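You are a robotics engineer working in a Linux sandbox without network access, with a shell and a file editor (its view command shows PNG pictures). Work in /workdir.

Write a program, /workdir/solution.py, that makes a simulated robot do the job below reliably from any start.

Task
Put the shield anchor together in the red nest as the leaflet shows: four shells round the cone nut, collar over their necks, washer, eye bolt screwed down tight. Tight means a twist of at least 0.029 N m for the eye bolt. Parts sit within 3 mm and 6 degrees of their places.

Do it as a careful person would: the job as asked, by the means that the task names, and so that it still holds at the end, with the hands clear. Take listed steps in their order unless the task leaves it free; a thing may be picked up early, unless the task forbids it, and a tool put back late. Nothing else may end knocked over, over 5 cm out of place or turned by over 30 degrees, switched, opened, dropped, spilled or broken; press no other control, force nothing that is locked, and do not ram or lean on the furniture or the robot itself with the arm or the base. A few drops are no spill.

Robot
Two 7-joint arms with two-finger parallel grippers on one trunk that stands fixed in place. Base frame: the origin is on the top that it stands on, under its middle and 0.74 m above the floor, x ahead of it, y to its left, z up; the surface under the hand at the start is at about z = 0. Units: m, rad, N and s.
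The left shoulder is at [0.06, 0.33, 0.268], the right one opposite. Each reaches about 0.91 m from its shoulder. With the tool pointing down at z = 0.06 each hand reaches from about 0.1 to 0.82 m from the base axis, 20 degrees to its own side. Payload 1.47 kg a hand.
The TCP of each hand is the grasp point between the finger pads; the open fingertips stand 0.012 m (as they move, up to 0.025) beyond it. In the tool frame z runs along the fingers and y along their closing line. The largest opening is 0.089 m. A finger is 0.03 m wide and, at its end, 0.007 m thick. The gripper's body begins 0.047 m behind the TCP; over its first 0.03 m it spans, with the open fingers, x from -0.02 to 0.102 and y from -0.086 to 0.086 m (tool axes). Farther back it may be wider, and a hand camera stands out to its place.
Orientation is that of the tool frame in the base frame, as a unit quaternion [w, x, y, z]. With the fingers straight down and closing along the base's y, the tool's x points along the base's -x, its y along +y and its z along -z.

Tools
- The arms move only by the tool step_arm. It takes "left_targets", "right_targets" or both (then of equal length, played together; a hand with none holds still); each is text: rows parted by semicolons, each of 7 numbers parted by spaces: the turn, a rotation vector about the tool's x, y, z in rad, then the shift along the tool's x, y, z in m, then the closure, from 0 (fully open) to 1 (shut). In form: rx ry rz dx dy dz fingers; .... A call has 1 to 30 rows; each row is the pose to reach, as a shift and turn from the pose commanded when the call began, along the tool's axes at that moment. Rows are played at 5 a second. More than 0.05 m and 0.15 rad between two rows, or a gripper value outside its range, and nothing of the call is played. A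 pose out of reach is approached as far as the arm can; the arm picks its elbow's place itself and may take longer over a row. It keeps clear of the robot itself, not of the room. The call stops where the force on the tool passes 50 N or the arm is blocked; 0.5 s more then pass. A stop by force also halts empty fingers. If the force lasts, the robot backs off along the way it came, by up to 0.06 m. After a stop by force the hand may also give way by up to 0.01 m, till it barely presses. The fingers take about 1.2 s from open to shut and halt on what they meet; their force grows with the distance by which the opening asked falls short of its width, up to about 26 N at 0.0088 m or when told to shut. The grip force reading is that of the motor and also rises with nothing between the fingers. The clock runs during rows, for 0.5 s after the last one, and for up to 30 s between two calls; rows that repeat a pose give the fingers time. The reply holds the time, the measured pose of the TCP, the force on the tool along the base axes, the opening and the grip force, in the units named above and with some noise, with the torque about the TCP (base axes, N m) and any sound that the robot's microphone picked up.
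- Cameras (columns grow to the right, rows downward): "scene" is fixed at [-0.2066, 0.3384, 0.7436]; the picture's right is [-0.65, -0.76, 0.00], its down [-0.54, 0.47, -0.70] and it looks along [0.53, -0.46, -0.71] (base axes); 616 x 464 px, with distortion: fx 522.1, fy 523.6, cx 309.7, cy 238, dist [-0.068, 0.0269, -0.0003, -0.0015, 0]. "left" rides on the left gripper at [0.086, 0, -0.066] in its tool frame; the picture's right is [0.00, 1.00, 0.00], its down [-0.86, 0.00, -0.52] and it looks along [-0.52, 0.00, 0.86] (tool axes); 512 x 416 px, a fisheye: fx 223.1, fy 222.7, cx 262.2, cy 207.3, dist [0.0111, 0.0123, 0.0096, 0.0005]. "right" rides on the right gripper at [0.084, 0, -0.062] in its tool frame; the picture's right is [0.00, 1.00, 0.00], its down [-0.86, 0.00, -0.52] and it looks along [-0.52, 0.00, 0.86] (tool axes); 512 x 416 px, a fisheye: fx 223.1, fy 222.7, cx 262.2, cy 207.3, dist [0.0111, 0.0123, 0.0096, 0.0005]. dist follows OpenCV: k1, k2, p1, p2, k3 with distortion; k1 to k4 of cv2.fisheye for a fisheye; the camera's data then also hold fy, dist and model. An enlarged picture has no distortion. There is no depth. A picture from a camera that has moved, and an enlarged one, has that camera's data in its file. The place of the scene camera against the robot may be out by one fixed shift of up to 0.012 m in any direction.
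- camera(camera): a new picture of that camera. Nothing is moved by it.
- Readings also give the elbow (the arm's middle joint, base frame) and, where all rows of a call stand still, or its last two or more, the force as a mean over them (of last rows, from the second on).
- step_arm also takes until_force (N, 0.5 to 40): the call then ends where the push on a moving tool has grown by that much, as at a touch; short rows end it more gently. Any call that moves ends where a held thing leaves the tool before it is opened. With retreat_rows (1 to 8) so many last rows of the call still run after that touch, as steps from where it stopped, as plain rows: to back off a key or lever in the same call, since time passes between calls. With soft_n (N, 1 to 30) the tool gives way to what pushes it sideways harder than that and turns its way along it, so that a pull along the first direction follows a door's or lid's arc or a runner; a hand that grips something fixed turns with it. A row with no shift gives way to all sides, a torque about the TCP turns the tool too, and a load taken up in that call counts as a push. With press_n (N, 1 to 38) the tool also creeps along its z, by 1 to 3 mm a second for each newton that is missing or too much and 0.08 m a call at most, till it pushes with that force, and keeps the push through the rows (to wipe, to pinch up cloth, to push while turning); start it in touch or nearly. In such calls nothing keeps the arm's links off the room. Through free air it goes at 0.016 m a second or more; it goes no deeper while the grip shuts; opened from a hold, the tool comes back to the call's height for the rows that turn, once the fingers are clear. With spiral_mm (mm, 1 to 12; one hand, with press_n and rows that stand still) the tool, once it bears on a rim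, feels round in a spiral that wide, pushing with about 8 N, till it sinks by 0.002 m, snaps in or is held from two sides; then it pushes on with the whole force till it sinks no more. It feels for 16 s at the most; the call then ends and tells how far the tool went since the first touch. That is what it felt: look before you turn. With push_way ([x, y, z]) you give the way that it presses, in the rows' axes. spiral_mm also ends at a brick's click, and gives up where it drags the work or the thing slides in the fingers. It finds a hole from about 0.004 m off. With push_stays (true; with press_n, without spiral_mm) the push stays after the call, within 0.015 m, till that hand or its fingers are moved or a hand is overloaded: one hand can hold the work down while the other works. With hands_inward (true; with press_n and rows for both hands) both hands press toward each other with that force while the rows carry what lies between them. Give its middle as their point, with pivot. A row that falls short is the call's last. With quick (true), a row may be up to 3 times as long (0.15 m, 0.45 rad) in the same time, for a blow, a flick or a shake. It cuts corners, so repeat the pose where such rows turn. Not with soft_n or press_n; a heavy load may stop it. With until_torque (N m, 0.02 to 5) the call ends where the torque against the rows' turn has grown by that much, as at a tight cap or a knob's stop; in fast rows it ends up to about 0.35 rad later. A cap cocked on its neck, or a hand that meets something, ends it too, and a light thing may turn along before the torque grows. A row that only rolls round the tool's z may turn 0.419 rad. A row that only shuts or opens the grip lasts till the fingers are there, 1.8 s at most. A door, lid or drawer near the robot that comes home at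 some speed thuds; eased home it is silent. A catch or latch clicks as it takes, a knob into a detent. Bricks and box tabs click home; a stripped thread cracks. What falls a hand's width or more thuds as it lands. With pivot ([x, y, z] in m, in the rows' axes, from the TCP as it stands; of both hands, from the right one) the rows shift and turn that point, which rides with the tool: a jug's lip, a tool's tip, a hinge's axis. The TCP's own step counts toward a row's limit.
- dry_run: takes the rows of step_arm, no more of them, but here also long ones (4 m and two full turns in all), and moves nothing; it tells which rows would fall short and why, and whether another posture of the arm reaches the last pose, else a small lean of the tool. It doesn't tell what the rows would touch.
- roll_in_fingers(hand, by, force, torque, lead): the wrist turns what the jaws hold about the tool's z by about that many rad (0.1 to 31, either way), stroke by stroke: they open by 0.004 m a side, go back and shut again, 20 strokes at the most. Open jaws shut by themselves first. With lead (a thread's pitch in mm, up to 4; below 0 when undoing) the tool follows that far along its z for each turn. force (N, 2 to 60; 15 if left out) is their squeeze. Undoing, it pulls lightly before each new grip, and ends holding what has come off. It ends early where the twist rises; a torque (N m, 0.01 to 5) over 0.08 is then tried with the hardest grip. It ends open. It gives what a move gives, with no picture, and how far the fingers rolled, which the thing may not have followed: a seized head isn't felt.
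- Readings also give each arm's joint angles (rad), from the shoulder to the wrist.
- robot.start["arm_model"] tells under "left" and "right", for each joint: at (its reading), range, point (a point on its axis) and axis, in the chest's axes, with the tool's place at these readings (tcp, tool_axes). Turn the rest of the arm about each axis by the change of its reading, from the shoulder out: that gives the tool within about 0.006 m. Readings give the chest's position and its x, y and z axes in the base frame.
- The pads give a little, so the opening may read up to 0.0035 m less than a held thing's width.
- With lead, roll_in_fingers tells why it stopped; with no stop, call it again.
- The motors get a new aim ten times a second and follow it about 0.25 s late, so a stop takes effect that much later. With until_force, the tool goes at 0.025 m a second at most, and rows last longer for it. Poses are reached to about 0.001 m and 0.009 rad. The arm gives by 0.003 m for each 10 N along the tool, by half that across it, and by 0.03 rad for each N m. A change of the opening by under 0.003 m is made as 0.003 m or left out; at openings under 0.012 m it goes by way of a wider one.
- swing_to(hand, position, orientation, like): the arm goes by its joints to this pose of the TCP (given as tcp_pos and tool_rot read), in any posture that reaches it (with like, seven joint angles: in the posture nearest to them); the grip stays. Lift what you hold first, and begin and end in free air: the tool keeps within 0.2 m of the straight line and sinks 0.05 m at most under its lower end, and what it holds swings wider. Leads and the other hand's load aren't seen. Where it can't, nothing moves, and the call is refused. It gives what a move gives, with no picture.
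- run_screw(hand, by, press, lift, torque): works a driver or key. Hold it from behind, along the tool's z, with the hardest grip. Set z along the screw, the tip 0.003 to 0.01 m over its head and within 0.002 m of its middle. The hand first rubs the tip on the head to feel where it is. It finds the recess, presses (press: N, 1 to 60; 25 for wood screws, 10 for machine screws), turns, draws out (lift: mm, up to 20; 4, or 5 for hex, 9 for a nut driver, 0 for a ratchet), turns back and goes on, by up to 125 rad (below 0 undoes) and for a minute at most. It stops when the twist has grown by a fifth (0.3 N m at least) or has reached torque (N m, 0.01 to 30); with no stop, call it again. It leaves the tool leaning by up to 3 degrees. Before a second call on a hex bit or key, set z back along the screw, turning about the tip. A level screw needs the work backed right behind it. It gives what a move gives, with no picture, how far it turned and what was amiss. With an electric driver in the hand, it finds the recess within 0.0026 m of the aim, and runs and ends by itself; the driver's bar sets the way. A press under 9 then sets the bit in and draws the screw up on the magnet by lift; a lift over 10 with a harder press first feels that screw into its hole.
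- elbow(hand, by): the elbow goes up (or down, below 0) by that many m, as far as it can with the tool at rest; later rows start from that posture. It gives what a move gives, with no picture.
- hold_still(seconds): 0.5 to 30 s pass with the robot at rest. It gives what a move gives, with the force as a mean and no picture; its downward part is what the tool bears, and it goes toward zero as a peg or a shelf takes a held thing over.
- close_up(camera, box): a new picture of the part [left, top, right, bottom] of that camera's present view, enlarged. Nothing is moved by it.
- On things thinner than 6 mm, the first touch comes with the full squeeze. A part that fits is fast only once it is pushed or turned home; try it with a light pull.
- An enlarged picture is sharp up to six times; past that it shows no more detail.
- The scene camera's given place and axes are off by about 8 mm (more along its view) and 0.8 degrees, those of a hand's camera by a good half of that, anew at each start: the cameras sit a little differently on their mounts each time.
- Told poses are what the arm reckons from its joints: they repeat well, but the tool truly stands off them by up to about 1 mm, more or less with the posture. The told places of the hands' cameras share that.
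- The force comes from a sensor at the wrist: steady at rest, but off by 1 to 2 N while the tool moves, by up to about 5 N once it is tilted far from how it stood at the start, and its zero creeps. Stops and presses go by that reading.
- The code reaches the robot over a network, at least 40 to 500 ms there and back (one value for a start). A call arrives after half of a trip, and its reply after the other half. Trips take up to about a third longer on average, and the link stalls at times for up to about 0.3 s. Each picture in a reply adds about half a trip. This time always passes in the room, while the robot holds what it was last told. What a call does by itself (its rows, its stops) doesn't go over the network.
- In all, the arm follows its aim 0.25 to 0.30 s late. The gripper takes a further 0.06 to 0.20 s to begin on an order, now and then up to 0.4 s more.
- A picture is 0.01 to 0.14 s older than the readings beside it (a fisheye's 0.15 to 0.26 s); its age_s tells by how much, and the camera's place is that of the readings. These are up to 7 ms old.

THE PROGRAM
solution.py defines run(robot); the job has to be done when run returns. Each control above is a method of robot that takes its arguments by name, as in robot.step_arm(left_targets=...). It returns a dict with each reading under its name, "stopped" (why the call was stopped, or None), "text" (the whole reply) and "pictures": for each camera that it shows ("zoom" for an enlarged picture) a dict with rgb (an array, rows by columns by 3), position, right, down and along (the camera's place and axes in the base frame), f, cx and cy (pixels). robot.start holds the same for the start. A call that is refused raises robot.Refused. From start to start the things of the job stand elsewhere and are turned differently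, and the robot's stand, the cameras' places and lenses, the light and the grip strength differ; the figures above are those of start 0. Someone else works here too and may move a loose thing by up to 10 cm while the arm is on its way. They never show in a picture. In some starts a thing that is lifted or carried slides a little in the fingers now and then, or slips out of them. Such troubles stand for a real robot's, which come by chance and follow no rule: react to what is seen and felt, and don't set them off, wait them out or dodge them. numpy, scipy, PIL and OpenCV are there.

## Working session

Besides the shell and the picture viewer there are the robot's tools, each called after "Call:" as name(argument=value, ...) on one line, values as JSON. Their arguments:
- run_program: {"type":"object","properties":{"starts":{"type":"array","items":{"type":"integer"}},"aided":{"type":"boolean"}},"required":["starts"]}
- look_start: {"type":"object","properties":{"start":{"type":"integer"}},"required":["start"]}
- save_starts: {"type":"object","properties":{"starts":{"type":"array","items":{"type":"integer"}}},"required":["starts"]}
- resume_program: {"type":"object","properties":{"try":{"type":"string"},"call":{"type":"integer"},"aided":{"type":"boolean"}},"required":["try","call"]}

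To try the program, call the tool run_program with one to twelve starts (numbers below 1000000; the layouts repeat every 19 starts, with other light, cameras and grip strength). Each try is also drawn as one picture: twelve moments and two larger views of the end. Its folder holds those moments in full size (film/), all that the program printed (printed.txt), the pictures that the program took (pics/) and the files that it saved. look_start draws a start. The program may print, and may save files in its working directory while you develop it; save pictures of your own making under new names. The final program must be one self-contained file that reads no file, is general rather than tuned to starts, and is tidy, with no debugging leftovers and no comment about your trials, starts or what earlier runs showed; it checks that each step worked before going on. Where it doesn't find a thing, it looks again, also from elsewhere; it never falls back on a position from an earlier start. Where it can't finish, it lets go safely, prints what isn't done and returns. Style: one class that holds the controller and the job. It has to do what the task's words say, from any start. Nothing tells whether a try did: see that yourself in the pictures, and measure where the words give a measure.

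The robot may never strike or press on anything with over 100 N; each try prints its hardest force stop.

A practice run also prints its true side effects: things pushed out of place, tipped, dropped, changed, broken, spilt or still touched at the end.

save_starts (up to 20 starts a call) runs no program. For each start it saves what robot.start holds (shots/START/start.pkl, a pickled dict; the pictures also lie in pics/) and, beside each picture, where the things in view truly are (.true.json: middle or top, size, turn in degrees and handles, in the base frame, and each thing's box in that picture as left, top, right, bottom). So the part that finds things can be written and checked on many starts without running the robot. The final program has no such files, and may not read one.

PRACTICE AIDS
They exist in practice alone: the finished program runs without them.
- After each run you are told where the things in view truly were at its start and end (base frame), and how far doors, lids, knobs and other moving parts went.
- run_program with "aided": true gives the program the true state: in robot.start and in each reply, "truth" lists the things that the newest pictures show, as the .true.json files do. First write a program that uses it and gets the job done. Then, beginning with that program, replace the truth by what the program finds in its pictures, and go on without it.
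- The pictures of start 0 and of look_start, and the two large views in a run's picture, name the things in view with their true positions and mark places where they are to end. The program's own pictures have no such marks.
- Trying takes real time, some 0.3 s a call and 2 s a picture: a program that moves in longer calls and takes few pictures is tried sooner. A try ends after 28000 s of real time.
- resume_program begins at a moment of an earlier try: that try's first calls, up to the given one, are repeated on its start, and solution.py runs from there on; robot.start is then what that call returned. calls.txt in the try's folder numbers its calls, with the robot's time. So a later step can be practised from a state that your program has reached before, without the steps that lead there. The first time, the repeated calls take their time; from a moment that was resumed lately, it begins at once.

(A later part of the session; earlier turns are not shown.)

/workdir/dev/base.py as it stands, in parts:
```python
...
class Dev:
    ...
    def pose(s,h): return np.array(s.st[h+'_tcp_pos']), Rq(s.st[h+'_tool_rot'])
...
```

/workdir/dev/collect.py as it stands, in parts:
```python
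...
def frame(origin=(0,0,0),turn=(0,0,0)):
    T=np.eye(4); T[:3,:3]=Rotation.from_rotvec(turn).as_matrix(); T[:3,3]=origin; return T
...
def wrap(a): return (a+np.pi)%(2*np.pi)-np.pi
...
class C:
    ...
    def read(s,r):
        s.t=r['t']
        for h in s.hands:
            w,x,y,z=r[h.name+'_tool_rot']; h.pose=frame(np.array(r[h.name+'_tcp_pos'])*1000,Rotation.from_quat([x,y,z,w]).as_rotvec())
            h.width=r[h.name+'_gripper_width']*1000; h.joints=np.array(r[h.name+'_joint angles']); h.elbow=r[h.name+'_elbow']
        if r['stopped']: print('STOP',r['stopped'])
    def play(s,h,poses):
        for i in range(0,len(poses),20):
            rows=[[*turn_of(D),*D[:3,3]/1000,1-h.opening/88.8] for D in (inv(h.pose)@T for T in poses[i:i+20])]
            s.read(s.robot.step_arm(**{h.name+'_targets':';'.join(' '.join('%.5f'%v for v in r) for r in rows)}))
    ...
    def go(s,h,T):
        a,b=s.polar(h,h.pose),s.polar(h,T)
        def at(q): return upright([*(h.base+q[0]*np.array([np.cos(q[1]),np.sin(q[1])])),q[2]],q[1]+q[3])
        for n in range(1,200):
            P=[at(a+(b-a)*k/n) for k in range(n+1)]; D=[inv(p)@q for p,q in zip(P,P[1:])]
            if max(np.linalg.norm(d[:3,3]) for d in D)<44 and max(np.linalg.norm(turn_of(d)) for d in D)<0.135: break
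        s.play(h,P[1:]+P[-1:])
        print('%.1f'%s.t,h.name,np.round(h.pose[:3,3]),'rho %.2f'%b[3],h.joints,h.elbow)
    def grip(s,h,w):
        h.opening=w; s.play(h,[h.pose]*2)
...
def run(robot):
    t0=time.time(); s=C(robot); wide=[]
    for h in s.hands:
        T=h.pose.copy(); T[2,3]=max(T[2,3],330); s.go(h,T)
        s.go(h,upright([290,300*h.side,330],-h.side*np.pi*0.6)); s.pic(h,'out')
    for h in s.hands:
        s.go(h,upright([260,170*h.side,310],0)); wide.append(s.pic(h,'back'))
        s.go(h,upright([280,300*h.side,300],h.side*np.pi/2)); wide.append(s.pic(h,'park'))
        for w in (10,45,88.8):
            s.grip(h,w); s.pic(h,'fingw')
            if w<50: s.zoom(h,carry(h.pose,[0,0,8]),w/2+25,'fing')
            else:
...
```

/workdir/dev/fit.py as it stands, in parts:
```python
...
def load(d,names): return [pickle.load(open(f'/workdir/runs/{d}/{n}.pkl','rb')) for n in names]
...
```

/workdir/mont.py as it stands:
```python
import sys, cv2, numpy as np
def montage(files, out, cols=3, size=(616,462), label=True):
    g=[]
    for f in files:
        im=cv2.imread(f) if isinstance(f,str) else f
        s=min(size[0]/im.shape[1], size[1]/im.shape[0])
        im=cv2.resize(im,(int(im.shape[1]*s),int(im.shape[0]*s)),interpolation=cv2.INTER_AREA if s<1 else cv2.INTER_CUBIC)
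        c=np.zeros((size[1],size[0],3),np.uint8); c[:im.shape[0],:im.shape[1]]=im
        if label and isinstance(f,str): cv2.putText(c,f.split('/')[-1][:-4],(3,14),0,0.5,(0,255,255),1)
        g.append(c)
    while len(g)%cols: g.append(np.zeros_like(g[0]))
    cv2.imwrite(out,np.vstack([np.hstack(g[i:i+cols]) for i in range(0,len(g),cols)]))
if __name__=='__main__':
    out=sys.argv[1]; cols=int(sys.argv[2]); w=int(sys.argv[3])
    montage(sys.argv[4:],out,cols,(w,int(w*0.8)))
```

Call:
run_program(starts=[1,2,3,4,6,7,8,9], aided=true)

```text
start 1: the program ran to its end; ended at 96 s after 71 calls; force stops 0; side effects: none; picture: runs/016_start1/film.png
truly, at the start (base frame, m): cone nut middle [0.212, -0.008, 0.018], turned -147.0 degrees; shield shell middle [0.168, 0.205, 0.06], turned -169.0 degrees; shield shell middle [0.18, 0.142, 0.06], turned -169.0 degrees; shield shell middle [0.234, 0.217, 0.06], turned -169.0 degrees; shield shell middle [0.246, 0.155, 0.06], turned -169.0 degrees; shield collar middle [0.23, -0.26, 0.006], turned -143.0 degrees; thick washer middle [0.19, -0.15, 0.025], turned -95.0 degrees; eye bolt middle [0.445, -0.019, 0.018], turned 0.0 degrees; shield anchor leaflet middle [0.597, -0.058, 0.133], turned -90.0 degrees; shell holder middle [0.207, 0.18, 0.019], turned -79.0 degrees; eye bolt holder middle [0.228, -0.12, 0.029], turned -95.0 degrees
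truly, at the end (base frame, m): cone nut middle [0.212, -0.008, 0.018], turned -147.0 degrees; shield shell middle [0.168, 0.205, 0.06], turned -169.0 degrees; shield shell middle [0.18, 0.142, 0.06], turned -169.0 degrees; shield shell middle [0.234, 0.217, 0.06], turned -169.0 degrees; shield shell middle [0.246, 0.155, 0.06], turned -169.0 degrees; shield collar middle [0.23, -0.26, 0.006], turned -143.0 degrees; thick washer middle [0.19, -0.15, 0.025], turned -95.0 degrees; eye bolt middle [0.445, -0.019, 0.018], turned 0.0 degrees; shell holder middle [0.207, 0.18, 0.019], turned -79.0 degrees; eye bolt holder middle [0.228, -0.12, 0.029], turned -95.0 degrees
4  1.712 -0.003  1.4   -2.628] [0.1141, -0.3009, 0.5589]
8.5 right [ 290. -300.  329.] rho 1.76 [ 0.117 -0.855  0.007  2.429  0.007  1.571 -1.765] [-0.125, -0.3511, 0.5]
12.5 left [260. 170. 310.] rho 0.67 [ 0.387 -0.794  0.19   2.442  0.138  1.487  0.515] [-0.1039, 0.3859, 0.5102]
16.1 left [280. 300. 300.] rho 1.71 [-0.178 -0.937  0.192  2.538  0.159  1.534  1.501] [-0.141, 0.2841, 0.483]
27.3 right [ 261. -170.  310.] rho -0.67 [-0.361 -1.047  0.602  2.405  0.511  1.681  0.035] [-0.1471, -0.2201, 0.4521]
30.9 right [ 280. -300.  299.] rho -1.71 [-0.932 -1.211  0.55   2.501  0.534  1.765  0.965] [-0.072, -0.1059, 0.4131]
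nest [314.   4.  20.]
41.8 left [314.   4. 240.] rho 2.30 [-0.103 -0.339  0.918  2.21   0.288  1.155  2.058] [-0.0021, 0.2819, 0.555]
43.1 left [314.   5. 170.] rho 2.30 [-0.141 -0.216  1.018  2.335  0.23   0.939  2.119] [0.0311, 0.2809, 0.5601]
46.7 left [309. -46. 230.] rho 0.88 [ 0.059 -0.099  0.901  2.103  0.086  1.103  0.813] [0.061, 0.289, 0.5629]
48.7 left [319.  54. 230.] rho 0.71 [ 0.077 -0.396  0.668  2.339  0.267  1.133  0.487] [-0.0171, 0.303, 0.5541]
52.3 left [314.   4. 170.] rho -0.80 [ 0.311 -0.134  0.586  2.339  0.091  0.92  -0.876] [0.0551, 0.301, 0.564]
55.9 left [314.   4. 170.] rho -2.30 [ 0.436 -0.126  0.463  2.342  0.073  0.913 -2.36 ] [0.0592, 0.3041, 0.5651]
57.6 left [314.   5. 261.] rho -2.30 [ 0.443 -0.239  0.428  2.176  0.105  1.18  -2.388] [0.0301, 0.32, 0.5641]
67.0 left [279. 300. 300.] rho 1.71 [-0.77  -1.124  0.499  2.508  0.452  1.693  1.094] [-0.0979, 0.142, 0.4359]
69.8 right [314.   4. 239.] rho -2.30 [-0.838 -1.227  1.136  2.091  1.049  1.751  1.47 ] [-0.084, -0.0989, 0.388]
71.4 right [314.   4. 171.] rho -2.30 [-0.749 -1.112  1.314  2.224  1.058  1.485  1.51 ] [-0.0927, -0.1182, 0.41]
75.0 right [319. -46. 229.] rho -0.71 [-0.546 -0.806  1.103  2.278  0.723  1.367  0.099] [-0.0819, -0.1889, 0.488]
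77.0 right [309.  54. 230.] rho -0.88 [-0.695 -0.766  1.365  2.026  0.763  1.381  0.298] [-0.0568, -0.1649, 0.487]
80.6 right [314.   3. 170.] rho 0.80 [-0.461 -0.396  1.306  2.302  0.457  1.002 -1.164] [-0.007, -0.2399, 0.5441]
84.2 right [315.   4. 170.] rho 2.30 [-0.168 -0.195  1.058  2.32   0.213  0.929 -2.464] [0.036, -0.28, 0.56]
85.9 right [313.   5. 260.] rho 2.30 [-0.134 -0.339  0.946  2.138  0.286  1.22  -2.534] [-0.0021, -0.2791, 0.5549]
95.4 right [ 280. -300.  301.] rho -1.71 [-1.035 -1.262  0.583  2.477  0.567  1.824  0.894] [-0.0511, -0.0871, 0.399]
robot time 95.4 real 130.63576364517212

start 2: the program ran to its end; ended at 99 s after 71 calls; force stops 0; side effects: none; picture: runs/016_start2/film.png
truly, at the start (base frame, m): cone nut middle [0.393, 0.089, 0.018], turned -50.0 degrees; shield shell middle [0.269, 0.251, 0.06], turned -166.0 degrees; shield shell middle [0.284, 0.189, 0.06], turned -166.0 degrees; shield shell middle [0.334, 0.268, 0.06], turned -166.0 degrees; shield shell middle [0.35, 0.206, 0.06], turned -166.0 degrees; shield collar middle [0.22, -0.043, 0.006], turned -31.0 degrees; thick washer middle [0.358, -0.139, 0.025], turned -83.0 degrees; eye bolt middle [0.421, -0.2, 0.017], turned -73.0 degrees; shield anchor leaflet middle [0.618, -0.03, 0.133], turned -91.0 degrees; eye bolt holder middle [0.39, -0.101, 0.029], turned -83.0 degrees; shell holder middle [0.309, 0.228, 0.019], turned -76.0 degrees
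truly, at the end (base frame, m): cone nut middle [0.393, 0.089, 0.018], turned -50.0 degrees; shield shell middle [0.269, 0.251, 0.06], turned -166.0 degrees; shield shell middle [0.284, 0.189, 0.06], turned -166.0 degrees; shield shell middle [0.334, 0.268, 0.06], turned -166.0 degrees; shield shell middle [0.35, 0.206, 0.06], turned -166.0 degrees; shield collar middle [0.22, -0.043, 0.006], turned -31.0 degrees; thick washer middle [0.358, -0.139, 0.025], turned -83.0 degrees; eye bolt middle [0.421, -0.2, 0.017], turned -73.0 degrees; shell holder middle [0.309, 0.228, 0.019], turned -76.0 degrees; eye bolt holder middle [0.39, -0.101, 0.029], turned -83.0 degrees
  2.000e-03  1.393e+00
 -2.560e+00] [0.101, -0.302, 0.5619]
8.6 right [ 290. -301.  329.] rho 1.76 [ 0.148 -0.853 -0.016  2.428 -0.007  1.571 -1.744] [-0.1241, -0.358, 0.5]
12.7 left [260. 170. 310.] rho 0.67 [ 0.403 -0.794  0.182  2.445  0.131  1.484  0.518] [-0.103, 0.3889, 0.5101]
16.3 left [280. 301. 300.] rho 1.71 [-0.166 -0.937  0.183  2.536  0.148  1.536  1.511] [-0.1412, 0.2869, 0.4832]
28.7 right [ 260. -170.  309.] rho -0.67 [-0.325 -1.035  0.59   2.412  0.497  1.665  0.054] [-0.1479, -0.2292, 0.455]
32.4 right [ 280. -300.  301.] rho -1.71 [-0.904 -1.189  0.543  2.494  0.515  1.754  0.988] [-0.0769, -0.113, 0.419]
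nest [314.  54.  20.]
42.9 left [314.  53. 240.] rho 2.30 [-0.082 -0.478  0.796  2.316  0.356  1.197  1.993] [-0.039, 0.2841, 0.545]
44.2 left [313.  55. 170.] rho 2.30 [-0.098 -0.389  0.883  2.461  0.367  0.967  2.005] [-0.0159, 0.2821, 0.5521]
47.8 left [313.   4. 229.] rho 0.88 [ 0.152 -0.246  0.705  2.232  0.183  1.107  0.733] [0.0219, 0.3009, 0.5622]
50.1 left [315. 104. 230.] rho 0.70 [ 0.164 -0.51   0.496  2.454  0.251  1.154  0.473] [-0.045, 0.322, 0.546]
53.7 left [314.  54. 170.] rho -0.80 [ 0.45  -0.26   0.363  2.471  0.117  0.918 -0.897] [0.027, 0.3251, 0.5641]
57.4 left [314.  54. 170.] rho -2.30 [ 0.637 -0.248  0.187  2.471  0.058  0.913 -2.342] [0.037, 0.335, 0.565]
59.3 left [314.  54. 260.] rho -2.30 [ 0.637 -0.344  0.168  2.29   0.059  1.19  -2.351] [0.0141, 0.3531, 0.561]
68.6 left [281. 300. 300.] rho 1.71 [-0.616 -1.056  0.435  2.519  0.377  1.628  1.204] [-0.1161, 0.1781, 0.454]
71.8 right [315.  54. 238.] rho -2.30 [-0.866 -1.148  1.236  1.953  1.051  1.7    1.534] [-0.0709, -0.1, 0.4042]
73.1 right [314.  53. 170.] rho -2.30 [-0.805 -1.096  1.393  2.086  1.073  1.478  1.548] [-0.0801, -0.1092, 0.4101]
76.8 right [324.   5. 229.] rho -0.72 [-0.642 -0.754  1.255  2.14   0.733  1.358  0.124] [-0.0611, -0.1771, 0.4929]
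79.0 right [305. 103. 230.] rho -0.87 [-0.822 -0.778  1.508  1.864  0.784  1.41   0.314] [-0.0399, -0.1449, 0.479]
82.7 right [314.  54. 170.] rho 0.80 [-0.745 -0.396  1.632  2.145  0.469  1.026 -1.154] [0.0101, -0.2129, 0.5369]
86.4 right [313.  54. 170.] rho 2.30 [-0.88  -0.122  1.841  2.176  0.148  0.932 -2.409] [0.067, -0.259, 0.557]
88.2 right [315.  53. 260.] rho 2.30 [-0.834  0.168  1.888  1.998 -0.171  1.206 -2.162] [0.119, -0.321, 0.56]
97.8 right [ 280. -299.  301.] rho -1.71 [-2.431  0.991  2.8    2.524 -0.286  1.587  2.084] [-0.0941, -0.4851, 0.4701]
robot time 97.8 real 132.9738290309906

start 3: the program ran to its end; ended at 102 s after 71 calls; force stops 0; side effects: none; picture: runs/016_start3/film.png
truly, at the start (base frame, m): cone nut middle [0.372, 0.006, 0.018], turned 165.0 degrees; shield shell middle [0.355, 0.21, 0.06], turned 178.0 degrees; shield shell middle [0.353, 0.146, 0.06], turned 178.0 degrees; shield shell middle [0.423, 0.208, 0.06], turned 178.0 degrees; shield shell middle [0.421, 0.144, 0.06], turned 178.0 degrees; shield collar middle [0.279, -0.044, 0.006], turned 60.0 degrees; thick washer middle [0.253, -0.226, 0.025], turned -75.0 degrees; eye bolt middle [0.434, -0.203, 0.018], turned 1.0 degrees; shell holder middle [0.388, 0.177, 0.019], turned -92.0 degrees; eye bolt holder middle [0.279, -0.184, 0.029], turned -75.0 degrees; shield anchor leaflet middle [0.611, 0.03, 0.133], turned -92.0 degrees
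truly, at the end (base frame, m): cone nut middle [0.372, 0.006, 0.018], turned 165.0 degrees; shield shell middle [0.355, 0.21, 0.06], turned 178.0 degrees; shield shell middle [0.353, 0.146, 0.06], turned 178.0 degrees; shield shell middle [0.423, 0.208, 0.06], turned 178.0 degrees; shield shell middle [0.421, 0.144, 0.06], turned 178.0 degrees; shield collar middle [0.279, -0.044, 0.006], turned 60.0 degrees; thick washer middle [0.253, -0.226, 0.025], turned -75.0 degrees; eye bolt middle [0.434, -0.203, 0.018], turned 1.0 degrees; eye bolt holder middle [0.279, -0.184, 0.029], turned -75.0 degrees; shell holder middle [0.388, 0.177, 0.019], turned -92.0 degrees
8  -0.82   2.037 -0.347  1.452 -2.443] [0.0821, -0.438, 0.5439]
9.1 right [ 290. -300.  330.] rho 1.76 [ 0.813 -0.963 -0.386  2.414 -0.316  1.649 -1.323] [-0.072, -0.498, 0.4751]
13.2 left [260. 171. 309.] rho 0.67 [-0.15  -0.946  0.51   2.424  0.403  1.595  0.175] [-0.145, 0.2731, 0.476]
17.0 left [279. 300. 300.] rho 1.71 [-0.738 -1.11   0.487  2.51   0.436  1.679  1.117] [-0.102, 0.149, 0.4401]
29.5 right [ 260. -170.  310.] rho -0.67 [ 0.356 -0.799  0.211  2.442  0.152  1.492  0.494] [-0.107, -0.381, 0.509]
33.4 right [ 281. -300.  300.] rho -1.71 [-0.222 -0.946  0.22   2.536  0.182  1.538  1.473] [-0.1398, -0.2729, 0.481]
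nest [318.  48.  20.]
45.0 left [318.  48. 239.] rho 2.30 [-0.684 -1.018  1.1    2.236  0.857  1.553  1.566] [-0.094, 0.1439, 0.4421]
46.4 left [318.  48. 171.] rho 2.30 [-0.691 -1.058  1.241  2.361  0.991  1.421  1.52 ] [-0.0991, 0.1339, 0.427]
50.2 left [317.  -2. 230.] rho 0.88 [-0.578 -0.716  1.227  2.168  0.689  1.328  0.323] [-0.0629, 0.1911, 0.5011]
52.5 left [319.  98. 230.] rho 0.70 [-0.449 -0.806  0.949  2.396  0.648  1.344  0.122] [-0.0931, 0.2091, 0.4929]
56.3 left [318.  48. 170.] rho -0.80 [-0.22  -0.391  1.     2.423  0.391  0.986 -1.114] [-0.014, 0.2679, 0.5502]
60.0 left [318.  49. 170.] rho -2.30 [ 0.054 -0.304  0.745  2.447  0.262  0.934 -2.513] [0.007, 0.297, 0.5588]
62.0 left [317.  48. 260.] rho -2.30 [ 0.087 -0.41   0.651  2.265  0.255  1.216 -2.524] [-0.021, 0.305, 0.553]
71.5 left [280. 300. 300.] rho 1.71 [-0.993 -1.241  0.574  2.487  0.557  1.796  0.92 ] [-0.06, 0.094, 0.405]
74.7 right [317.  48. 239.] rho -2.30 [-0.19  -0.11   1.124  2.059  0.113  1.133  2.215] [0.0602, -0.282, 0.562]
76.1 right [318.  47. 170.] rho -2.30 [-0.176  0.073  1.162  2.18  -0.087  0.939  2.361] [0.1101, -0.29, 0.5589]
79.9 right [326.  -1. 230.] rho -0.72 [-0.019 -0.241  0.852  2.199  0.197  1.108  0.559] [0.024, -0.2899, 0.561]
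82.1 right [310.  98. 230.] rho -0.87 [ 0.063  0.154  1.028  1.937 -0.141  1.126  0.977] [0.129, -0.2809, 0.553]
85.9 right [318.  48. 170.] rho 0.80 [-0.232  0.082  1.222  2.182 -0.098  0.935 -0.731] [0.112, -0.2922, 0.559]
89.6 right [318.  48. 170.] rho 2.30 [-0.468  0.262  1.499  2.176 -0.321  0.967 -2.053] [0.1551, -0.319, 0.5499]
91.5 right [318.  48. 260.] rho 2.30 [-0.717  0.295  1.815  2.    -0.305  1.234 -2.058] [0.1491, -0.34, 0.5521]
101.3 right [ 280. -300.  300.] rho -1.71 [-2.447  0.99   2.801  2.525 -0.278  1.58   2.073] [-0.096, -0.4831, 0.4699]
robot time 101.3 real 141.45882487297058

start 4: the program ran to its end; ended at 87 s after 71 calls; force stops 0; side effects: none; picture: runs/016_start4/film.png
truly, at the start (base frame, m): cone nut middle [0.4, -0.014, 0.018], turned -37.0 degrees; shield shell middle [0.356, 0.205, 0.06], turned 149.0 degrees; shield shell middle [0.324, 0.15, 0.06], turned 149.0 degrees; shield shell middle [0.415, 0.17, 0.06], turned 149.0 degrees; shield shell middle [0.382, 0.115, 0.06], turned 149.0 degrees; shield collar middle [0.098, -0.06, 0.006], turned 23.0 degrees; thick washer middle [0.185, -0.17, 0.025], turned -58.0 degrees; eye bolt middle [0.068, -0.132, 0.018], turned -131.0 degrees; shield anchor leaflet middle [0.598, -0.036, 0.133], turned -85.0 degrees; shell holder middle [0.369, 0.16, 0.019], turned -121.0 degrees; eye bolt holder middle [0.198, -0.122, 0.029], turned -58.0 degrees
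truly, at the end (base frame, m): cone nut middle [0.4, -0.014, 0.018], turned -37.0 degrees; shield shell middle [0.356, 0.205, 0.06], turned 149.0 degrees; shield shell middle [0.324, 0.15, 0.06], turned 149.0 degrees; shield shell middle [0.415, 0.17, 0.06], turned 149.0 degrees; shield shell middle [0.382, 0.115, 0.06], turned 149.0 degrees; shield collar middle [0.098, -0.06, 0.006], turned 23.0 degrees; thick washer middle [0.185, -0.17, 0.025], turned -58.0 degrees; eye bolt middle [0.068, -0.132, 0.018], turned -131.0 degrees; shell holder middle [0.369, 0.16, 0.019], turned -121.0 degrees; eye bolt holder middle [0.198, -0.122, 0.029], turned -58.0 degrees
2.032 -0.344  1.454 -2.443] [0.083, -0.4368, 0.5451]
7.9 right [ 290. -299.  330.] rho 1.76 [ 0.799 -0.962 -0.375  2.416 -0.309  1.644 -1.326] [-0.0739, -0.496, 0.476]
11.7 left [260. 170. 310.] rho 0.67 [ 0.003 -0.888  0.428  2.433  0.326  1.55   0.283] [-0.137, 0.3089, 0.4901]
15.0 left [281. 300. 300.] rho 1.71 [-0.579 -1.042  0.419  2.52   0.36   1.618  1.227] [-0.12, 0.187, 0.4572]
24.8 right [ 260. -170.  309.] rho -0.67 [ 0.346 -0.799  0.222  2.443  0.155  1.491  0.485] [-0.108, -0.3781, 0.5091]
28.2 right [ 279. -300.  300.] rho -1.71 [-0.22  -0.948  0.215  2.538  0.18   1.541  1.477] [-0.1408, -0.2741, 0.481]
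nest [312.   0.  20.]
37.3 left [311.  -0. 240.] rho 2.30 [-0.588 -0.784  1.197  2.152  0.728  1.401  1.705] [-0.0739, 0.1821, 0.4891]
38.5 left [312.   1. 170.] rho 2.30 [-0.623 -0.778  1.346  2.278  0.82   1.222  1.667] [-0.0701, 0.1728, 0.485]
41.9 left [306. -50. 230.] rho 0.88 [-0.531 -0.415  1.374  2.079  0.442  1.182  0.531] [-0.0079, 0.231, 0.54]
43.5 left [318.  50. 230.] rho 0.71 [-0.295 -0.578  0.965  2.318  0.499  1.22   0.284] [-0.0569, 0.2489, 0.5301]
46.9 left [311.  -0. 170.] rho -0.80 [-0.072 -0.18   0.967  2.323  0.182  0.937 -0.939] [0.0399, 0.2849, 0.562]
50.2 left [312.   0. 170.] rho -2.30 [ 0.147 -0.148  0.754  2.337  0.131  0.916 -2.407] [0.0491, 0.2951, 0.5628]
51.7 left [312.   0. 260.] rho -2.30 [ 0.113 -0.279  0.73   2.161  0.202  1.196 -2.471] [0.0131, 0.3002, 0.5599]
60.7 left [281. 299. 300.] rho 1.71 [-1.005 -1.25   0.576  2.485  0.562  1.803  0.915] [-0.0579, 0.0918, 0.4018]
63.5 right [312.   0. 240.] rho -2.30 [-0.162 -0.349  0.977  2.192  0.311  1.173  2.044] [-0.0051, -0.2747, 0.5529]
64.7 right [312.  -0. 171.] rho -2.30 [-0.206 -0.241  1.087  2.33   0.265  0.941  2.094] [0.024, -0.2751, 0.5579]
68.0 right [318. -50. 229.] rho -0.71 [ 0.131 -0.37   0.63   2.334  0.241  1.124  0.499] [-0.0101, -0.3079, 0.557]
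69.7 right [306.  50. 230.] rho -0.88 [ 0.136 -0.082  0.838  2.096  0.07   1.101  0.82 ] [0.066, -0.2901, 0.5631]
73.0 right [312.  -1. 169.] rho 0.80 [ 0.253 -0.138  0.651  2.339  0.103  0.915 -0.88 ] [0.053, -0.299, 0.564]
76.4 right [312.   0. 170.] rho 2.30 [ 0.386 -0.127  0.525  2.339  0.075  0.909 -2.361] [0.0578, -0.303, 0.564]
77.9 right [312.   0. 260.] rho 2.30 [ 0.335 -0.234  0.536  2.157  0.122  1.19  -2.407] [0.0288, -0.312, 0.5641]
86.8 right [ 280. -300.  300.] rho -1.71 [-0.831 -1.147  0.527  2.499  0.478  1.717  1.052] [-0.088, -0.1291, 0.4299]
robot time 86.8 real 122.79428768157959

start 6: the program ran to its end; ended at 87 s after 71 calls; force stops 0; side effects: none; picture: runs/016_start6/film.png
truly, at the start (base frame, m): cone nut middle [0.306, 0.013, 0.018], turned -175.0 degrees; shield shell middle [0.158, 0.21, 0.06], turned -169.0 degrees; shield shell middle [0.17, 0.147, 0.06], turned -169.0 degrees; shield shell middle [0.225, 0.223, 0.06], turned -169.0 degrees; shield shell middle [0.237, 0.16, 0.06], turned -169.0 degrees; shield collar middle [0.249, -0.029, 0.006], turned 50.0 degrees; thick washer middle [0.367, -0.177, 0.025], turned -77.0 degrees; eye bolt middle [0.251, -0.105, 0.018], turned 49.0 degrees; shield anchor leaflet middle [0.594, -0.017, 0.133], turned -88.0 degrees; eye bolt holder middle [0.394, -0.136, 0.029], turned -77.0 degrees; shell holder middle [0.197, 0.185, 0.019], turned -79.0 degrees
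truly, at the end (base frame, m): cone nut middle [0.306, 0.013, 0.018], turned -175.0 degrees; shield shell middle [0.158, 0.21, 0.06], turned -169.0 degrees; shield shell middle [0.17, 0.147, 0.06], turned -169.0 degrees; shield shell middle [0.225, 0.223, 0.06], turned -169.0 degrees; shield shell middle [0.237, 0.16, 0.06], turned -169.0 degrees; shield collar middle [0.249, -0.029, 0.006], turned 50.0 degrees; thick washer middle [0.367, -0.177, 0.025], turned -77.0 degrees; eye bolt middle [0.251, -0.105, 0.018], turned 49.0 degrees; shell holder middle [0.197, 0.185, 0.019], turned -79.0 degrees; eye bolt holder middle [0.394, -0.136, 0.029], turned -77.0 degrees
  1.798  0.003  1.386 -2.583] [0.0931, -0.3081, 0.5628]
8.0 right [ 290. -300.  330.] rho 1.76 [ 0.131 -0.859 -0.003  2.429  0.     1.567 -1.751] [-0.1259, -0.355, 0.499]
11.7 left [260. 170. 310.] rho 0.67 [ 0.433 -0.794  0.162  2.449  0.117  1.482  0.534] [-0.0998, 0.3949, 0.5099]
15.0 left [280. 301. 300.] rho 1.71 [-0.138 -0.934  0.166  2.538  0.138  1.531  1.522] [-0.141, 0.293, 0.484]
24.9 right [ 259. -170.  309.] rho -0.67 [-0.337 -1.035  0.593  2.407  0.499  1.676  0.044] [-0.147, -0.226, 0.455]
28.2 right [ 280. -300.  300.] rho -1.71 [-0.918 -1.196  0.548  2.496  0.522  1.759  0.981] [-0.074, -0.1099, 0.4169]
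nest [314. 100.  20.]
36.6 left [314. 100. 240.] rho 2.30 [-0.065 -0.579  0.679  2.414  0.374  1.225  1.965] [-0.0641, 0.289, 0.5359]
37.8 left [314. 101. 170.] rho 2.30 [-0.072 -0.496  0.766  2.557  0.405  0.998  1.97 ] [-0.043, 0.2861, 0.5441]
41.1 left [317.  49. 229.] rho 0.89 [ 0.208 -0.358  0.565  2.339  0.208  1.115  0.716] [-0.0058, 0.3149, 0.5579]
42.7 left [310. 150. 230.] rho 0.69 [ 0.201 -0.606  0.365  2.541  0.218  1.187  0.483] [-0.0679, 0.337, 0.5371]
46.0 left [315. 100. 170.] rho -0.80 [ 0.534 -0.365  0.194  2.571  0.087  0.93  -0.871] [0.006, 0.35, 0.5602]
49.4 left [314. 100. 170.] rho -2.30 [ 0.768 -0.358 -0.031  2.574 -0.014  0.923 -2.292] [0.0231, 0.368, 0.5609]
50.9 left [314. 100. 261.] rho -2.30 [ 0.77  -0.457 -0.028  2.384 -0.012  1.213 -2.288] [0.002, 0.3879, 0.5537]
59.6 left [280. 300. 300.] rho 1.71 [-0.518 -1.021  0.387  2.522  0.326  1.602  1.276] [-0.125, 0.2018, 0.463]
63.0 right [315. 100. 239.] rho -2.30 [-0.932 -1.134  1.306  1.803  1.077  1.705  1.578] [-0.054, -0.091, 0.404]
64.2 right [314. 100. 170.] rho -2.30 [-0.894 -1.143  1.442  1.927  1.129  1.541  1.564] [-0.0649, -0.0919, 0.396]
67.5 right [326.  51. 231.] rho -0.72 [-0.782 -0.846  1.363  1.993  0.836  1.436  0.098] [-0.054, -0.1439, 0.4701]
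69.2 right [302. 149. 229.] rho -0.86 [-0.948 -0.874  1.58   1.691  0.876  1.492  0.302] [-0.029, -0.1169, 0.4561]
72.5 right [314. 100. 170.] rho 0.80 [-0.894 -0.602  1.74   1.983  0.661  1.138 -1.271] [-0.008, -0.163, 0.5052]
75.8 right [314. 100. 169.] rho 2.30 [-1.052 -0.347  2.002  2.011  0.37   1.012 -2.566] [0.042, -0.2021, 0.5359]
77.3 right [315. 100. 260.] rho 2.30 [-0.944 -0.225  1.88   1.85   0.225  1.229 -2.466] [0.0531, -0.2351, 0.5499]
86.5 right [ 280. -300.  300.] rho -1.71 [-1.173 -1.349  0.606  2.466  0.627  1.906  0.778] [-0.0191, -0.0641, 0.375]
robot time 86.5 real 121.96811056137085

start 7: the program ran to its end; ended at 94 s after 72 calls; force stops 0; side effects: none; picture: runs/016_start7/film.png
truly, at the start (base frame, m): cone nut middle [0.243, -0.196, 0.018], turned -142.0 degrees; shield shell middle [0.322, 0.309, 0.06], turned -156.0 degrees; shield shell middle [0.348, 0.251, 0.06], turned -156.0 degrees; shield shell middle [0.384, 0.337, 0.06], turned -156.0 degrees; shield shell middle [0.41, 0.279, 0.06], turned -156.0 degrees; shield collar middle [0.153, 0.185, 0.006], turned -103.0 degrees; thick washer middle [0.255, -0.054, 0.025], turned -103.0 degrees; eye bolt middle [0.173, 0.026, 0.018], turned 32.0 degrees; shell holder middle [0.366, 0.294, 0.019], turned -66.0 degrees; shield anchor leaflet middle [0.541, -0.119, 0.133], turned -79.0 degrees; eye bolt holder middle [0.298, -0.028, 0.029], turned -103.0 degrees
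truly, at the end (base frame, m): cone nut middle [0.243, -0.196, 0.018], turned -142.0 degrees; shield shell middle [0.322, 0.309, 0.06], turned -156.0 degrees; shield shell middle [0.348, 0.251, 0.06], turned -156.0 degrees; shield shell middle [0.384, 0.337, 0.06], turned -156.0 degrees; shield shell middle [0.41, 0.279, 0.06], turned -156.0 degrees; shield collar middle [0.153, 0.185, 0.006], turned -103.0 degrees; thick washer middle [0.255, -0.054, 0.025], turned -103.0 degrees; eye bolt middle [0.173, 0.026, 0.018], turned 32.0 degrees; shell holder middle [0.366, 0.294, 0.019], turned -66.0 degrees; shield anchor leaflet middle [0.541, -0.119, 0.133], turned -79.0 degrees; eye bolt holder middle [0.298, -0.028, 0.029], turned -103.0 degrees
009  1.381 -2.421] [0.0699, -0.318, 0.5651]
14.3 right [ 290. -300.  330.] rho 1.76 [ 0.25  -0.862 -0.07   2.431 -0.056  1.567 -1.682] [-0.1221, -0.3801, 0.4991]
18.0 left [260. 170. 310.] rho 0.67 [-0.161 -0.946  0.517  2.419  0.408  1.602  0.171] [-0.1439, 0.2699, 0.476]
21.4 left [279. 300. 300.] rho 1.71 [-0.74  -1.114  0.485  2.513  0.44   1.677  1.11 ] [-0.103, 0.1493, 0.4392]
32.1 right [ 261. -170.  310.] rho -0.67 [-0.22  -0.967  0.539  2.414  0.442  1.623  0.136] [-0.1448, -0.257, 0.471]
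35.5 right [ 280. -300.  300.] rho -1.71 [-0.798 -1.133  0.513  2.503  0.463  1.7    1.072] [-0.0931, -0.136, 0.4341]
nest [318. 100.  20.]
44.0 left [318. 100. 239.] rho 2.30 [-0.688 -1.08   1.002  2.344  0.836  1.583  1.527] [-0.101, 0.1398, 0.4309]
45.2 left [319. 101. 170.] rho 2.30 [-0.679 -1.115  1.157  2.478  0.974  1.442  1.501] [-0.1069, 0.133, 0.416]
48.5 left [322.  50. 230.] rho 0.89 [-0.524 -0.764  1.087  2.281  0.684  1.344  0.305] [-0.0771, 0.1969, 0.4958]
50.2 left [314. 150. 230.] rho 0.69 [-0.426 -0.88   0.824  2.501  0.616  1.37   0.117] [-0.1089, 0.2112, 0.4821]
53.5 left [318. 100. 169.] rho -0.80 [-0.136 -0.503  0.824  2.545  0.428  1.002 -1.148] [-0.0432, 0.277, 0.542]
56.9 left [318. 100. 171.] rho -2.30 [ 0.147 -0.41   0.56   2.557  0.262  0.953 -2.517] [-0.0191, 0.3142, 0.5541]
58.4 left [318. 100. 260.] rho -2.30 [ 0.168 -0.508  0.473  2.37   0.236  1.239 -2.519] [-0.0439, 0.323, 0.5471]
67.2 left [280. 300. 300.] rho 1.71 [-1.004 -1.248  0.574  2.487  0.562  1.803  0.915] [-0.0581, 0.0919, 0.4031]
70.4 right [318. 100. 240.] rho -2.30 [-0.89  -0.979  1.389  1.819  0.953  1.571  1.648] [-0.0499, -0.1129, 0.439]
71.6 right [318. 100. 171.] rho -2.30 [-0.892 -1.005  1.518  1.927  1.021  1.429  1.621] [-0.0539, -0.1062, 0.427]
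75.0 right [329.  52. 230.] rho -0.73 [-0.754 -0.661  1.431  1.997  0.677  1.321  0.208] [-0.032, -0.1732, 0.504]
76.6 right [307. 149. 230.] rho -0.86 [-0.96  -0.726  1.693  1.71   0.737  1.381  0.374] [-0.0119, -0.1369, 0.4827]
80.0 right [318.  99. 170.] rho 0.80 [-0.991 -0.435  1.899  1.993  0.478  1.054 -1.14 ] [0.0261, -0.1871, 0.5272]
83.3 right [318. 100. 170.] rho 2.30 [-1.185 -0.291  2.147  2.002  0.291  0.997 -2.506] [0.059, -0.2101, 0.5398]
84.9 right [318.  99. 261.] rho 2.30 [-1.141 -0.159  2.108  1.845  0.145  1.22  -2.403] [0.071, -0.2449, 0.5529]
94.0 right [ 281. -300.  301.] rho -1.71 [-2.421  0.99   2.791  2.519 -0.29   1.587  2.086] [-0.0919, -0.487, 0.47]
robot time 94.0 real 132.98830318450928

start 8: the program ran to its end; ended at 93 s after 72 calls; force stops 0; side effects: none; picture: runs/016_start8/film.png
truly, at the start (base frame, m): cone nut middle [0.198, 0.144, 0.018], turned 37.0 degrees; shield shell middle [0.35, 0.264, 0.06], turned -145.0 degrees; shield shell middle [0.386, 0.212, 0.06], turned -145.0 degrees; shield shell middle [0.406, 0.303, 0.06], turned -145.0 degrees; shield shell middle [0.442, 0.25, 0.06], turned -145.0 degrees; shield collar middle [0.261, 0.078, 0.006], turned -137.0 degrees; thick washer middle [0.232, -0.169, 0.025], turned -65.0 degrees; eye bolt middle [0.378, 0.061, 0.018], turned -35.0 degrees; shield anchor leaflet middle [0.602, 0.042, 0.133], turned -89.0 degrees; eye bolt holder middle [0.251, -0.123, 0.029], turned -65.0 degrees; shell holder middle [0.396, 0.257, 0.019], turned -55.0 degrees
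truly, at the end (base frame, m): cone nut middle [0.198, 0.144, 0.018], turned 37.0 degrees; shield shell middle [0.35, 0.264, 0.06], turned -145.0 degrees; shield shell middle [0.386, 0.212, 0.06], turned -145.0 degrees; shield shell middle [0.406, 0.303, 0.06], turned -145.0 degrees; shield shell middle [0.442, 0.25, 0.06], turned -145.0 degrees; shield collar middle [0.261, 0.078, 0.006], turned -137.0 degrees; thick washer middle [0.232, -0.169, 0.025], turned -65.0 degrees; eye bolt middle [0.378, 0.061, 0.018], turned -35.0 degrees; shell holder middle [0.396, 0.257, 0.019], turned -55.0 degrees; eye bolt holder middle [0.251, -0.123, 0.029], turned -65.0 degrees
6  1.932  0.005  1.396 -2.456] [0.0559, -0.331, 0.5661]
14.1 right [ 289. -299.  330.] rho 1.76 [ 0.253 -0.857 -0.075  2.424 -0.052  1.576 -1.676] [-0.12, -0.3808, 0.5]
17.9 left [260. 170. 310.] rho 0.67 [-0.367 -1.052  0.602  2.403  0.517  1.689  0.026] [-0.1472, 0.219, 0.4509]
21.2 left [280. 300. 299.] rho 1.71 [-0.941 -1.206  0.555  2.494  0.532  1.772  0.962] [-0.0699, 0.106, 0.414]
31.1 right [ 260. -170.  310.] rho -0.67 [-0.211 -0.976  0.536  2.421  0.438  1.62   0.129] [-0.1471, -0.2579, 0.4702]
34.4 right [ 280. -300.  301.] rho -1.71 [-0.796 -1.133  0.511  2.503  0.459  1.702  1.073] [-0.0941, -0.1358, 0.4339]
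nest [318.  90.  20.]
42.8 left [318.  90. 239.] rho 2.30 [-0.836 -1.295  1.007  2.302  0.977  1.772  1.408] [-0.0909, 0.0968, 0.375]
44.0 left [318.  91. 170.] rho 2.30 [-0.789 -1.33   1.162  2.433  1.103  1.641  1.4  ] [-0.103, 0.0981, 0.3581]
47.3 left [321.  40. 230.] rho 0.89 [-0.698 -1.005  1.134  2.231  0.876  1.529  0.152] [-0.0901, 0.1422, 0.444]
48.9 left [314. 140. 230.] rho 0.69 [-0.621 -1.063  0.929  2.461  0.78   1.517 -0.035] [-0.111, 0.156, 0.4382]
52.3 left [318.  90. 169.] rho -0.80 [-0.403 -0.668  1.058  2.499  0.644  1.115 -1.325] [-0.071, 0.2251, 0.514]
55.6 left [319.  90. 170.] rho -2.30 [-0.099 -0.464  0.806  2.525  0.4    0.988 -2.634] [-0.035, 0.282, 0.5458]
57.1 left [316.  90. 261.] rho -2.30 [-0.08  -0.574  0.686  2.344  0.368  1.276 -2.634] [-0.062, 0.287, 0.5362]
65.8 left [280. 299. 301.] rho 1.71 [-0.997 -1.243  0.574  2.484  0.555  1.803  0.925] [-0.0591, 0.094, 0.4039]
69.0 right [318.  90. 239.] rho -2.30 [-0.878 -0.976  1.379  1.847  0.944  1.571  1.641] [-0.052, -0.115, 0.4411]
70.3 right [319.  89. 170.] rho -2.30 [-0.876 -1.049  1.478  1.96   1.051  1.456  1.593] [-0.0609, -0.1029, 0.418]
73.6 right [329.  41. 230.] rho -0.72 [-0.735 -0.698  1.386  2.026  0.709  1.342  0.176] [-0.0399, -0.1698, 0.4991]
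75.2 right [307. 140. 230.] rho -0.87 [-0.929 -0.768  1.63   1.738  0.777  1.407  0.353] [-0.0208, -0.1339, 0.477]
78.5 right [318.  90. 170.] rho 0.80 [-0.942 -0.436  1.84   2.023  0.49   1.056 -1.161] [0.0211, -0.19, 0.5281]
81.8 right [319.  90. 170.] rho 2.30 [-1.133 -0.265  2.087  2.042  0.279  0.984 -2.506] [0.0581, -0.219, 0.5439]
83.3 right [318.  90. 260.] rho 2.30 [-1.026 -0.129  1.993  1.883  0.127  1.208 -2.395] [0.07, -0.255, 0.556]
92.5 right [ 281. -300.  300.] rho -1.71 [-2.417  0.991  2.787  2.522 -0.295  1.587  2.086] [-0.091, -0.4878, 0.4699]
robot time 92.5 real 130.30138063430786

start 9: the program crashed; ended at 4 s after 3 calls; force stops 0; side effects: none; picture: runs/016_start9/film.png
truly, at the start (base frame, m): cone nut middle [0.43, 0.047, 0.018], turned 81.0 degrees; shield shell middle [0.3, 0.249, 0.06], turned 165.0 degrees; shield shell middle [0.284, 0.187, 0.06], turned 165.0 degrees; shield shell middle [0.366, 0.232, 0.06], turned 165.0 degrees; shield shell middle [0.349, 0.17, 0.06], turned 165.0 degrees; shield collar middle [0.368, -0.1, 0.006], turned 69.0 degrees; thick washer middle [0.151, -0.138, 0.025], turned -103.0 degrees; eye bolt middle [0.091, -0.151, 0.018], turned -21.0 degrees; shield anchor leaflet middle [0.588, -0.001, 0.133], turned -93.0 degrees; shell holder middle [0.325, 0.21, 0.019], turned -105.0 degrees; eye bolt holder middle [0.193, -0.113, 0.029], turned -103.0 degrees
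truly, at the end (base frame, m): cone nut middle [0.43, 0.047, 0.018], turned 81.0 degrees; shield shell middle [0.3, 0.249, 0.06], turned 165.0 degrees; shield shell middle [0.284, 0.187, 0.06], turned 165.0 degrees; shield shell middle [0.366, 0.232, 0.06], turned 165.0 degrees; shield shell middle [0.349, 0.17, 0.06], turned 165.0 degrees; shield collar middle [0.368, -0.1, 0.006], turned 69.0 degrees; thick washer middle [0.151, -0.138, 0.025], turned -103.0 degrees; eye bolt middle [0.091, -0.151, 0.018], turned -21.0 degrees; shield anchor leaflet middle [0.588, -0.001, 0.133], turned -93.0 degrees; eye bolt holder middle [0.193, -0.113, 0.029], turned -103.0 degrees; shell holder middle [0.325, 0.21, 0.019], turned -105.0 degrees
1.2 left [494. 355. 330.] rho 3.09 [-1.543  0.791  2.     1.859 -0.705  1.655 -2.606] [0.113, 0.5221, 0.4901]
Traceback (most recent call last):
  File "/workdir/dev/collect.py", line 58, in run
    s.go(h,upright([290,300*h.side,330],-h.side*np.pi*0.6)); s.pic(h,'out')
    ~~~~^^^^^^^^^^^^^^^^^^^^^^^^^^^^^^^^^^^^^^^^^^^^^^^^^^^
  File "/workdir/dev/collect.py", line 42, in go
    s.play(h,P[1:]+P[-1:])
    ~~~~~~^^^^^^^^^^^^^^^^
  File "/workdir/dev/collect.py", line 32, in play
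    s.read(s.robot.step_arm(**{h.name+'_targets':';'.join(' '.join('%.5f'%v for v in r) for r in rows)}))
           ~~~~~~~~~~~~~~~~^^^^^^^^^^^^^^^^^^^^^^^^^^^^^^^^^^^^^^^^^^^^^^^^^^^^^^^^^^^^^^^^^^^^^^^^^^^^^
Refused: row 1 steps farther than a row can; nothing moved
```

```bash
cd /workdir; cat > dev/showset.py <<'E'
import sys,pickle; sys.path.insert(0,'/workdir')
from mont import montage
D=pickle.load(open('/workdir/data/s%s.pkl'%sys.argv[1],'rb'))
V=[v for v in D['views'] if v['tag'] in sys.argv[2].split(',')]
montage([v['rgb'][:,:,::-1] for v in V],'/workdir/v/a.png',int(sys.argv[3]),(int(sys.argv[4]),int(int(sys.argv[4])*float(sys.argv[5]))))
E
python3 dev/showset.py 18 out,back,park,mid,far 4 512 0.8125
```

```text
(no output)
```

View /workdir/v/a.png

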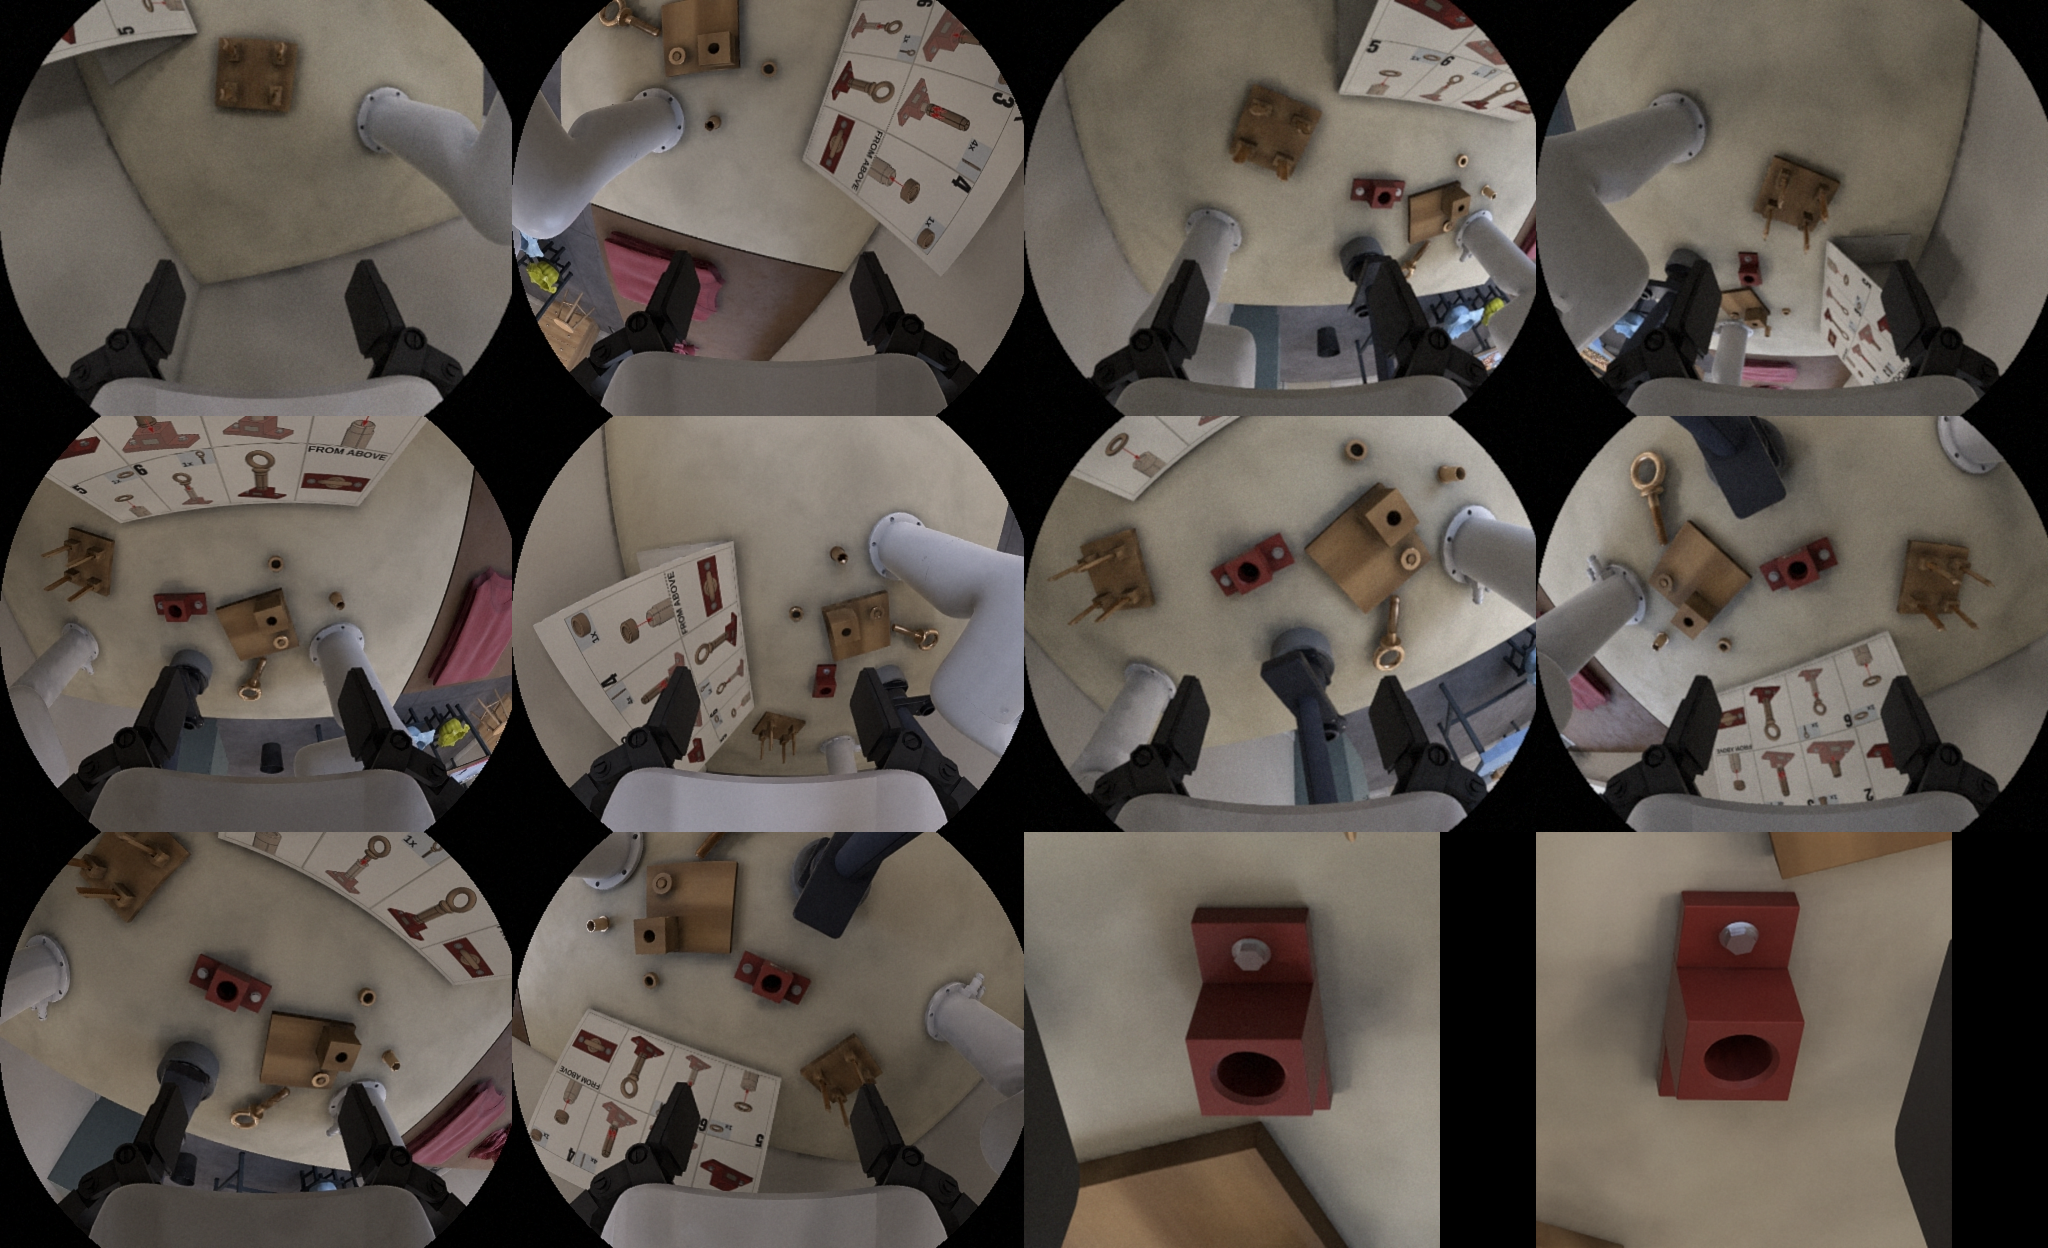

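```bash
cd /workdir; python3 - <<'E'
s=open('dev/collect.py').read()
s=s.replace("        def at(q): return","        a[3]=h.side*h.joints[6]+wrap(a[3]-h.side*h.joints[6])\n        def at(q): return")
s=s.replace("        print('%.1f'%s.t,h.name,np.round(h.pose[:3,3]),'rho %.2f'%b[3],h.joints,h.elbow)\n","")
s=s.replace("T=h.pose.copy(); T[2,3]=max(T[2,3],330); s.go(h,T)","s.play(h,[frame((0,0,max(0,330-h.pose[2,3])*k/3))@h.pose for k in (1,2,3)])")
open('dev/collect.py','w').write(s)
E
```

```text
(no output)
```

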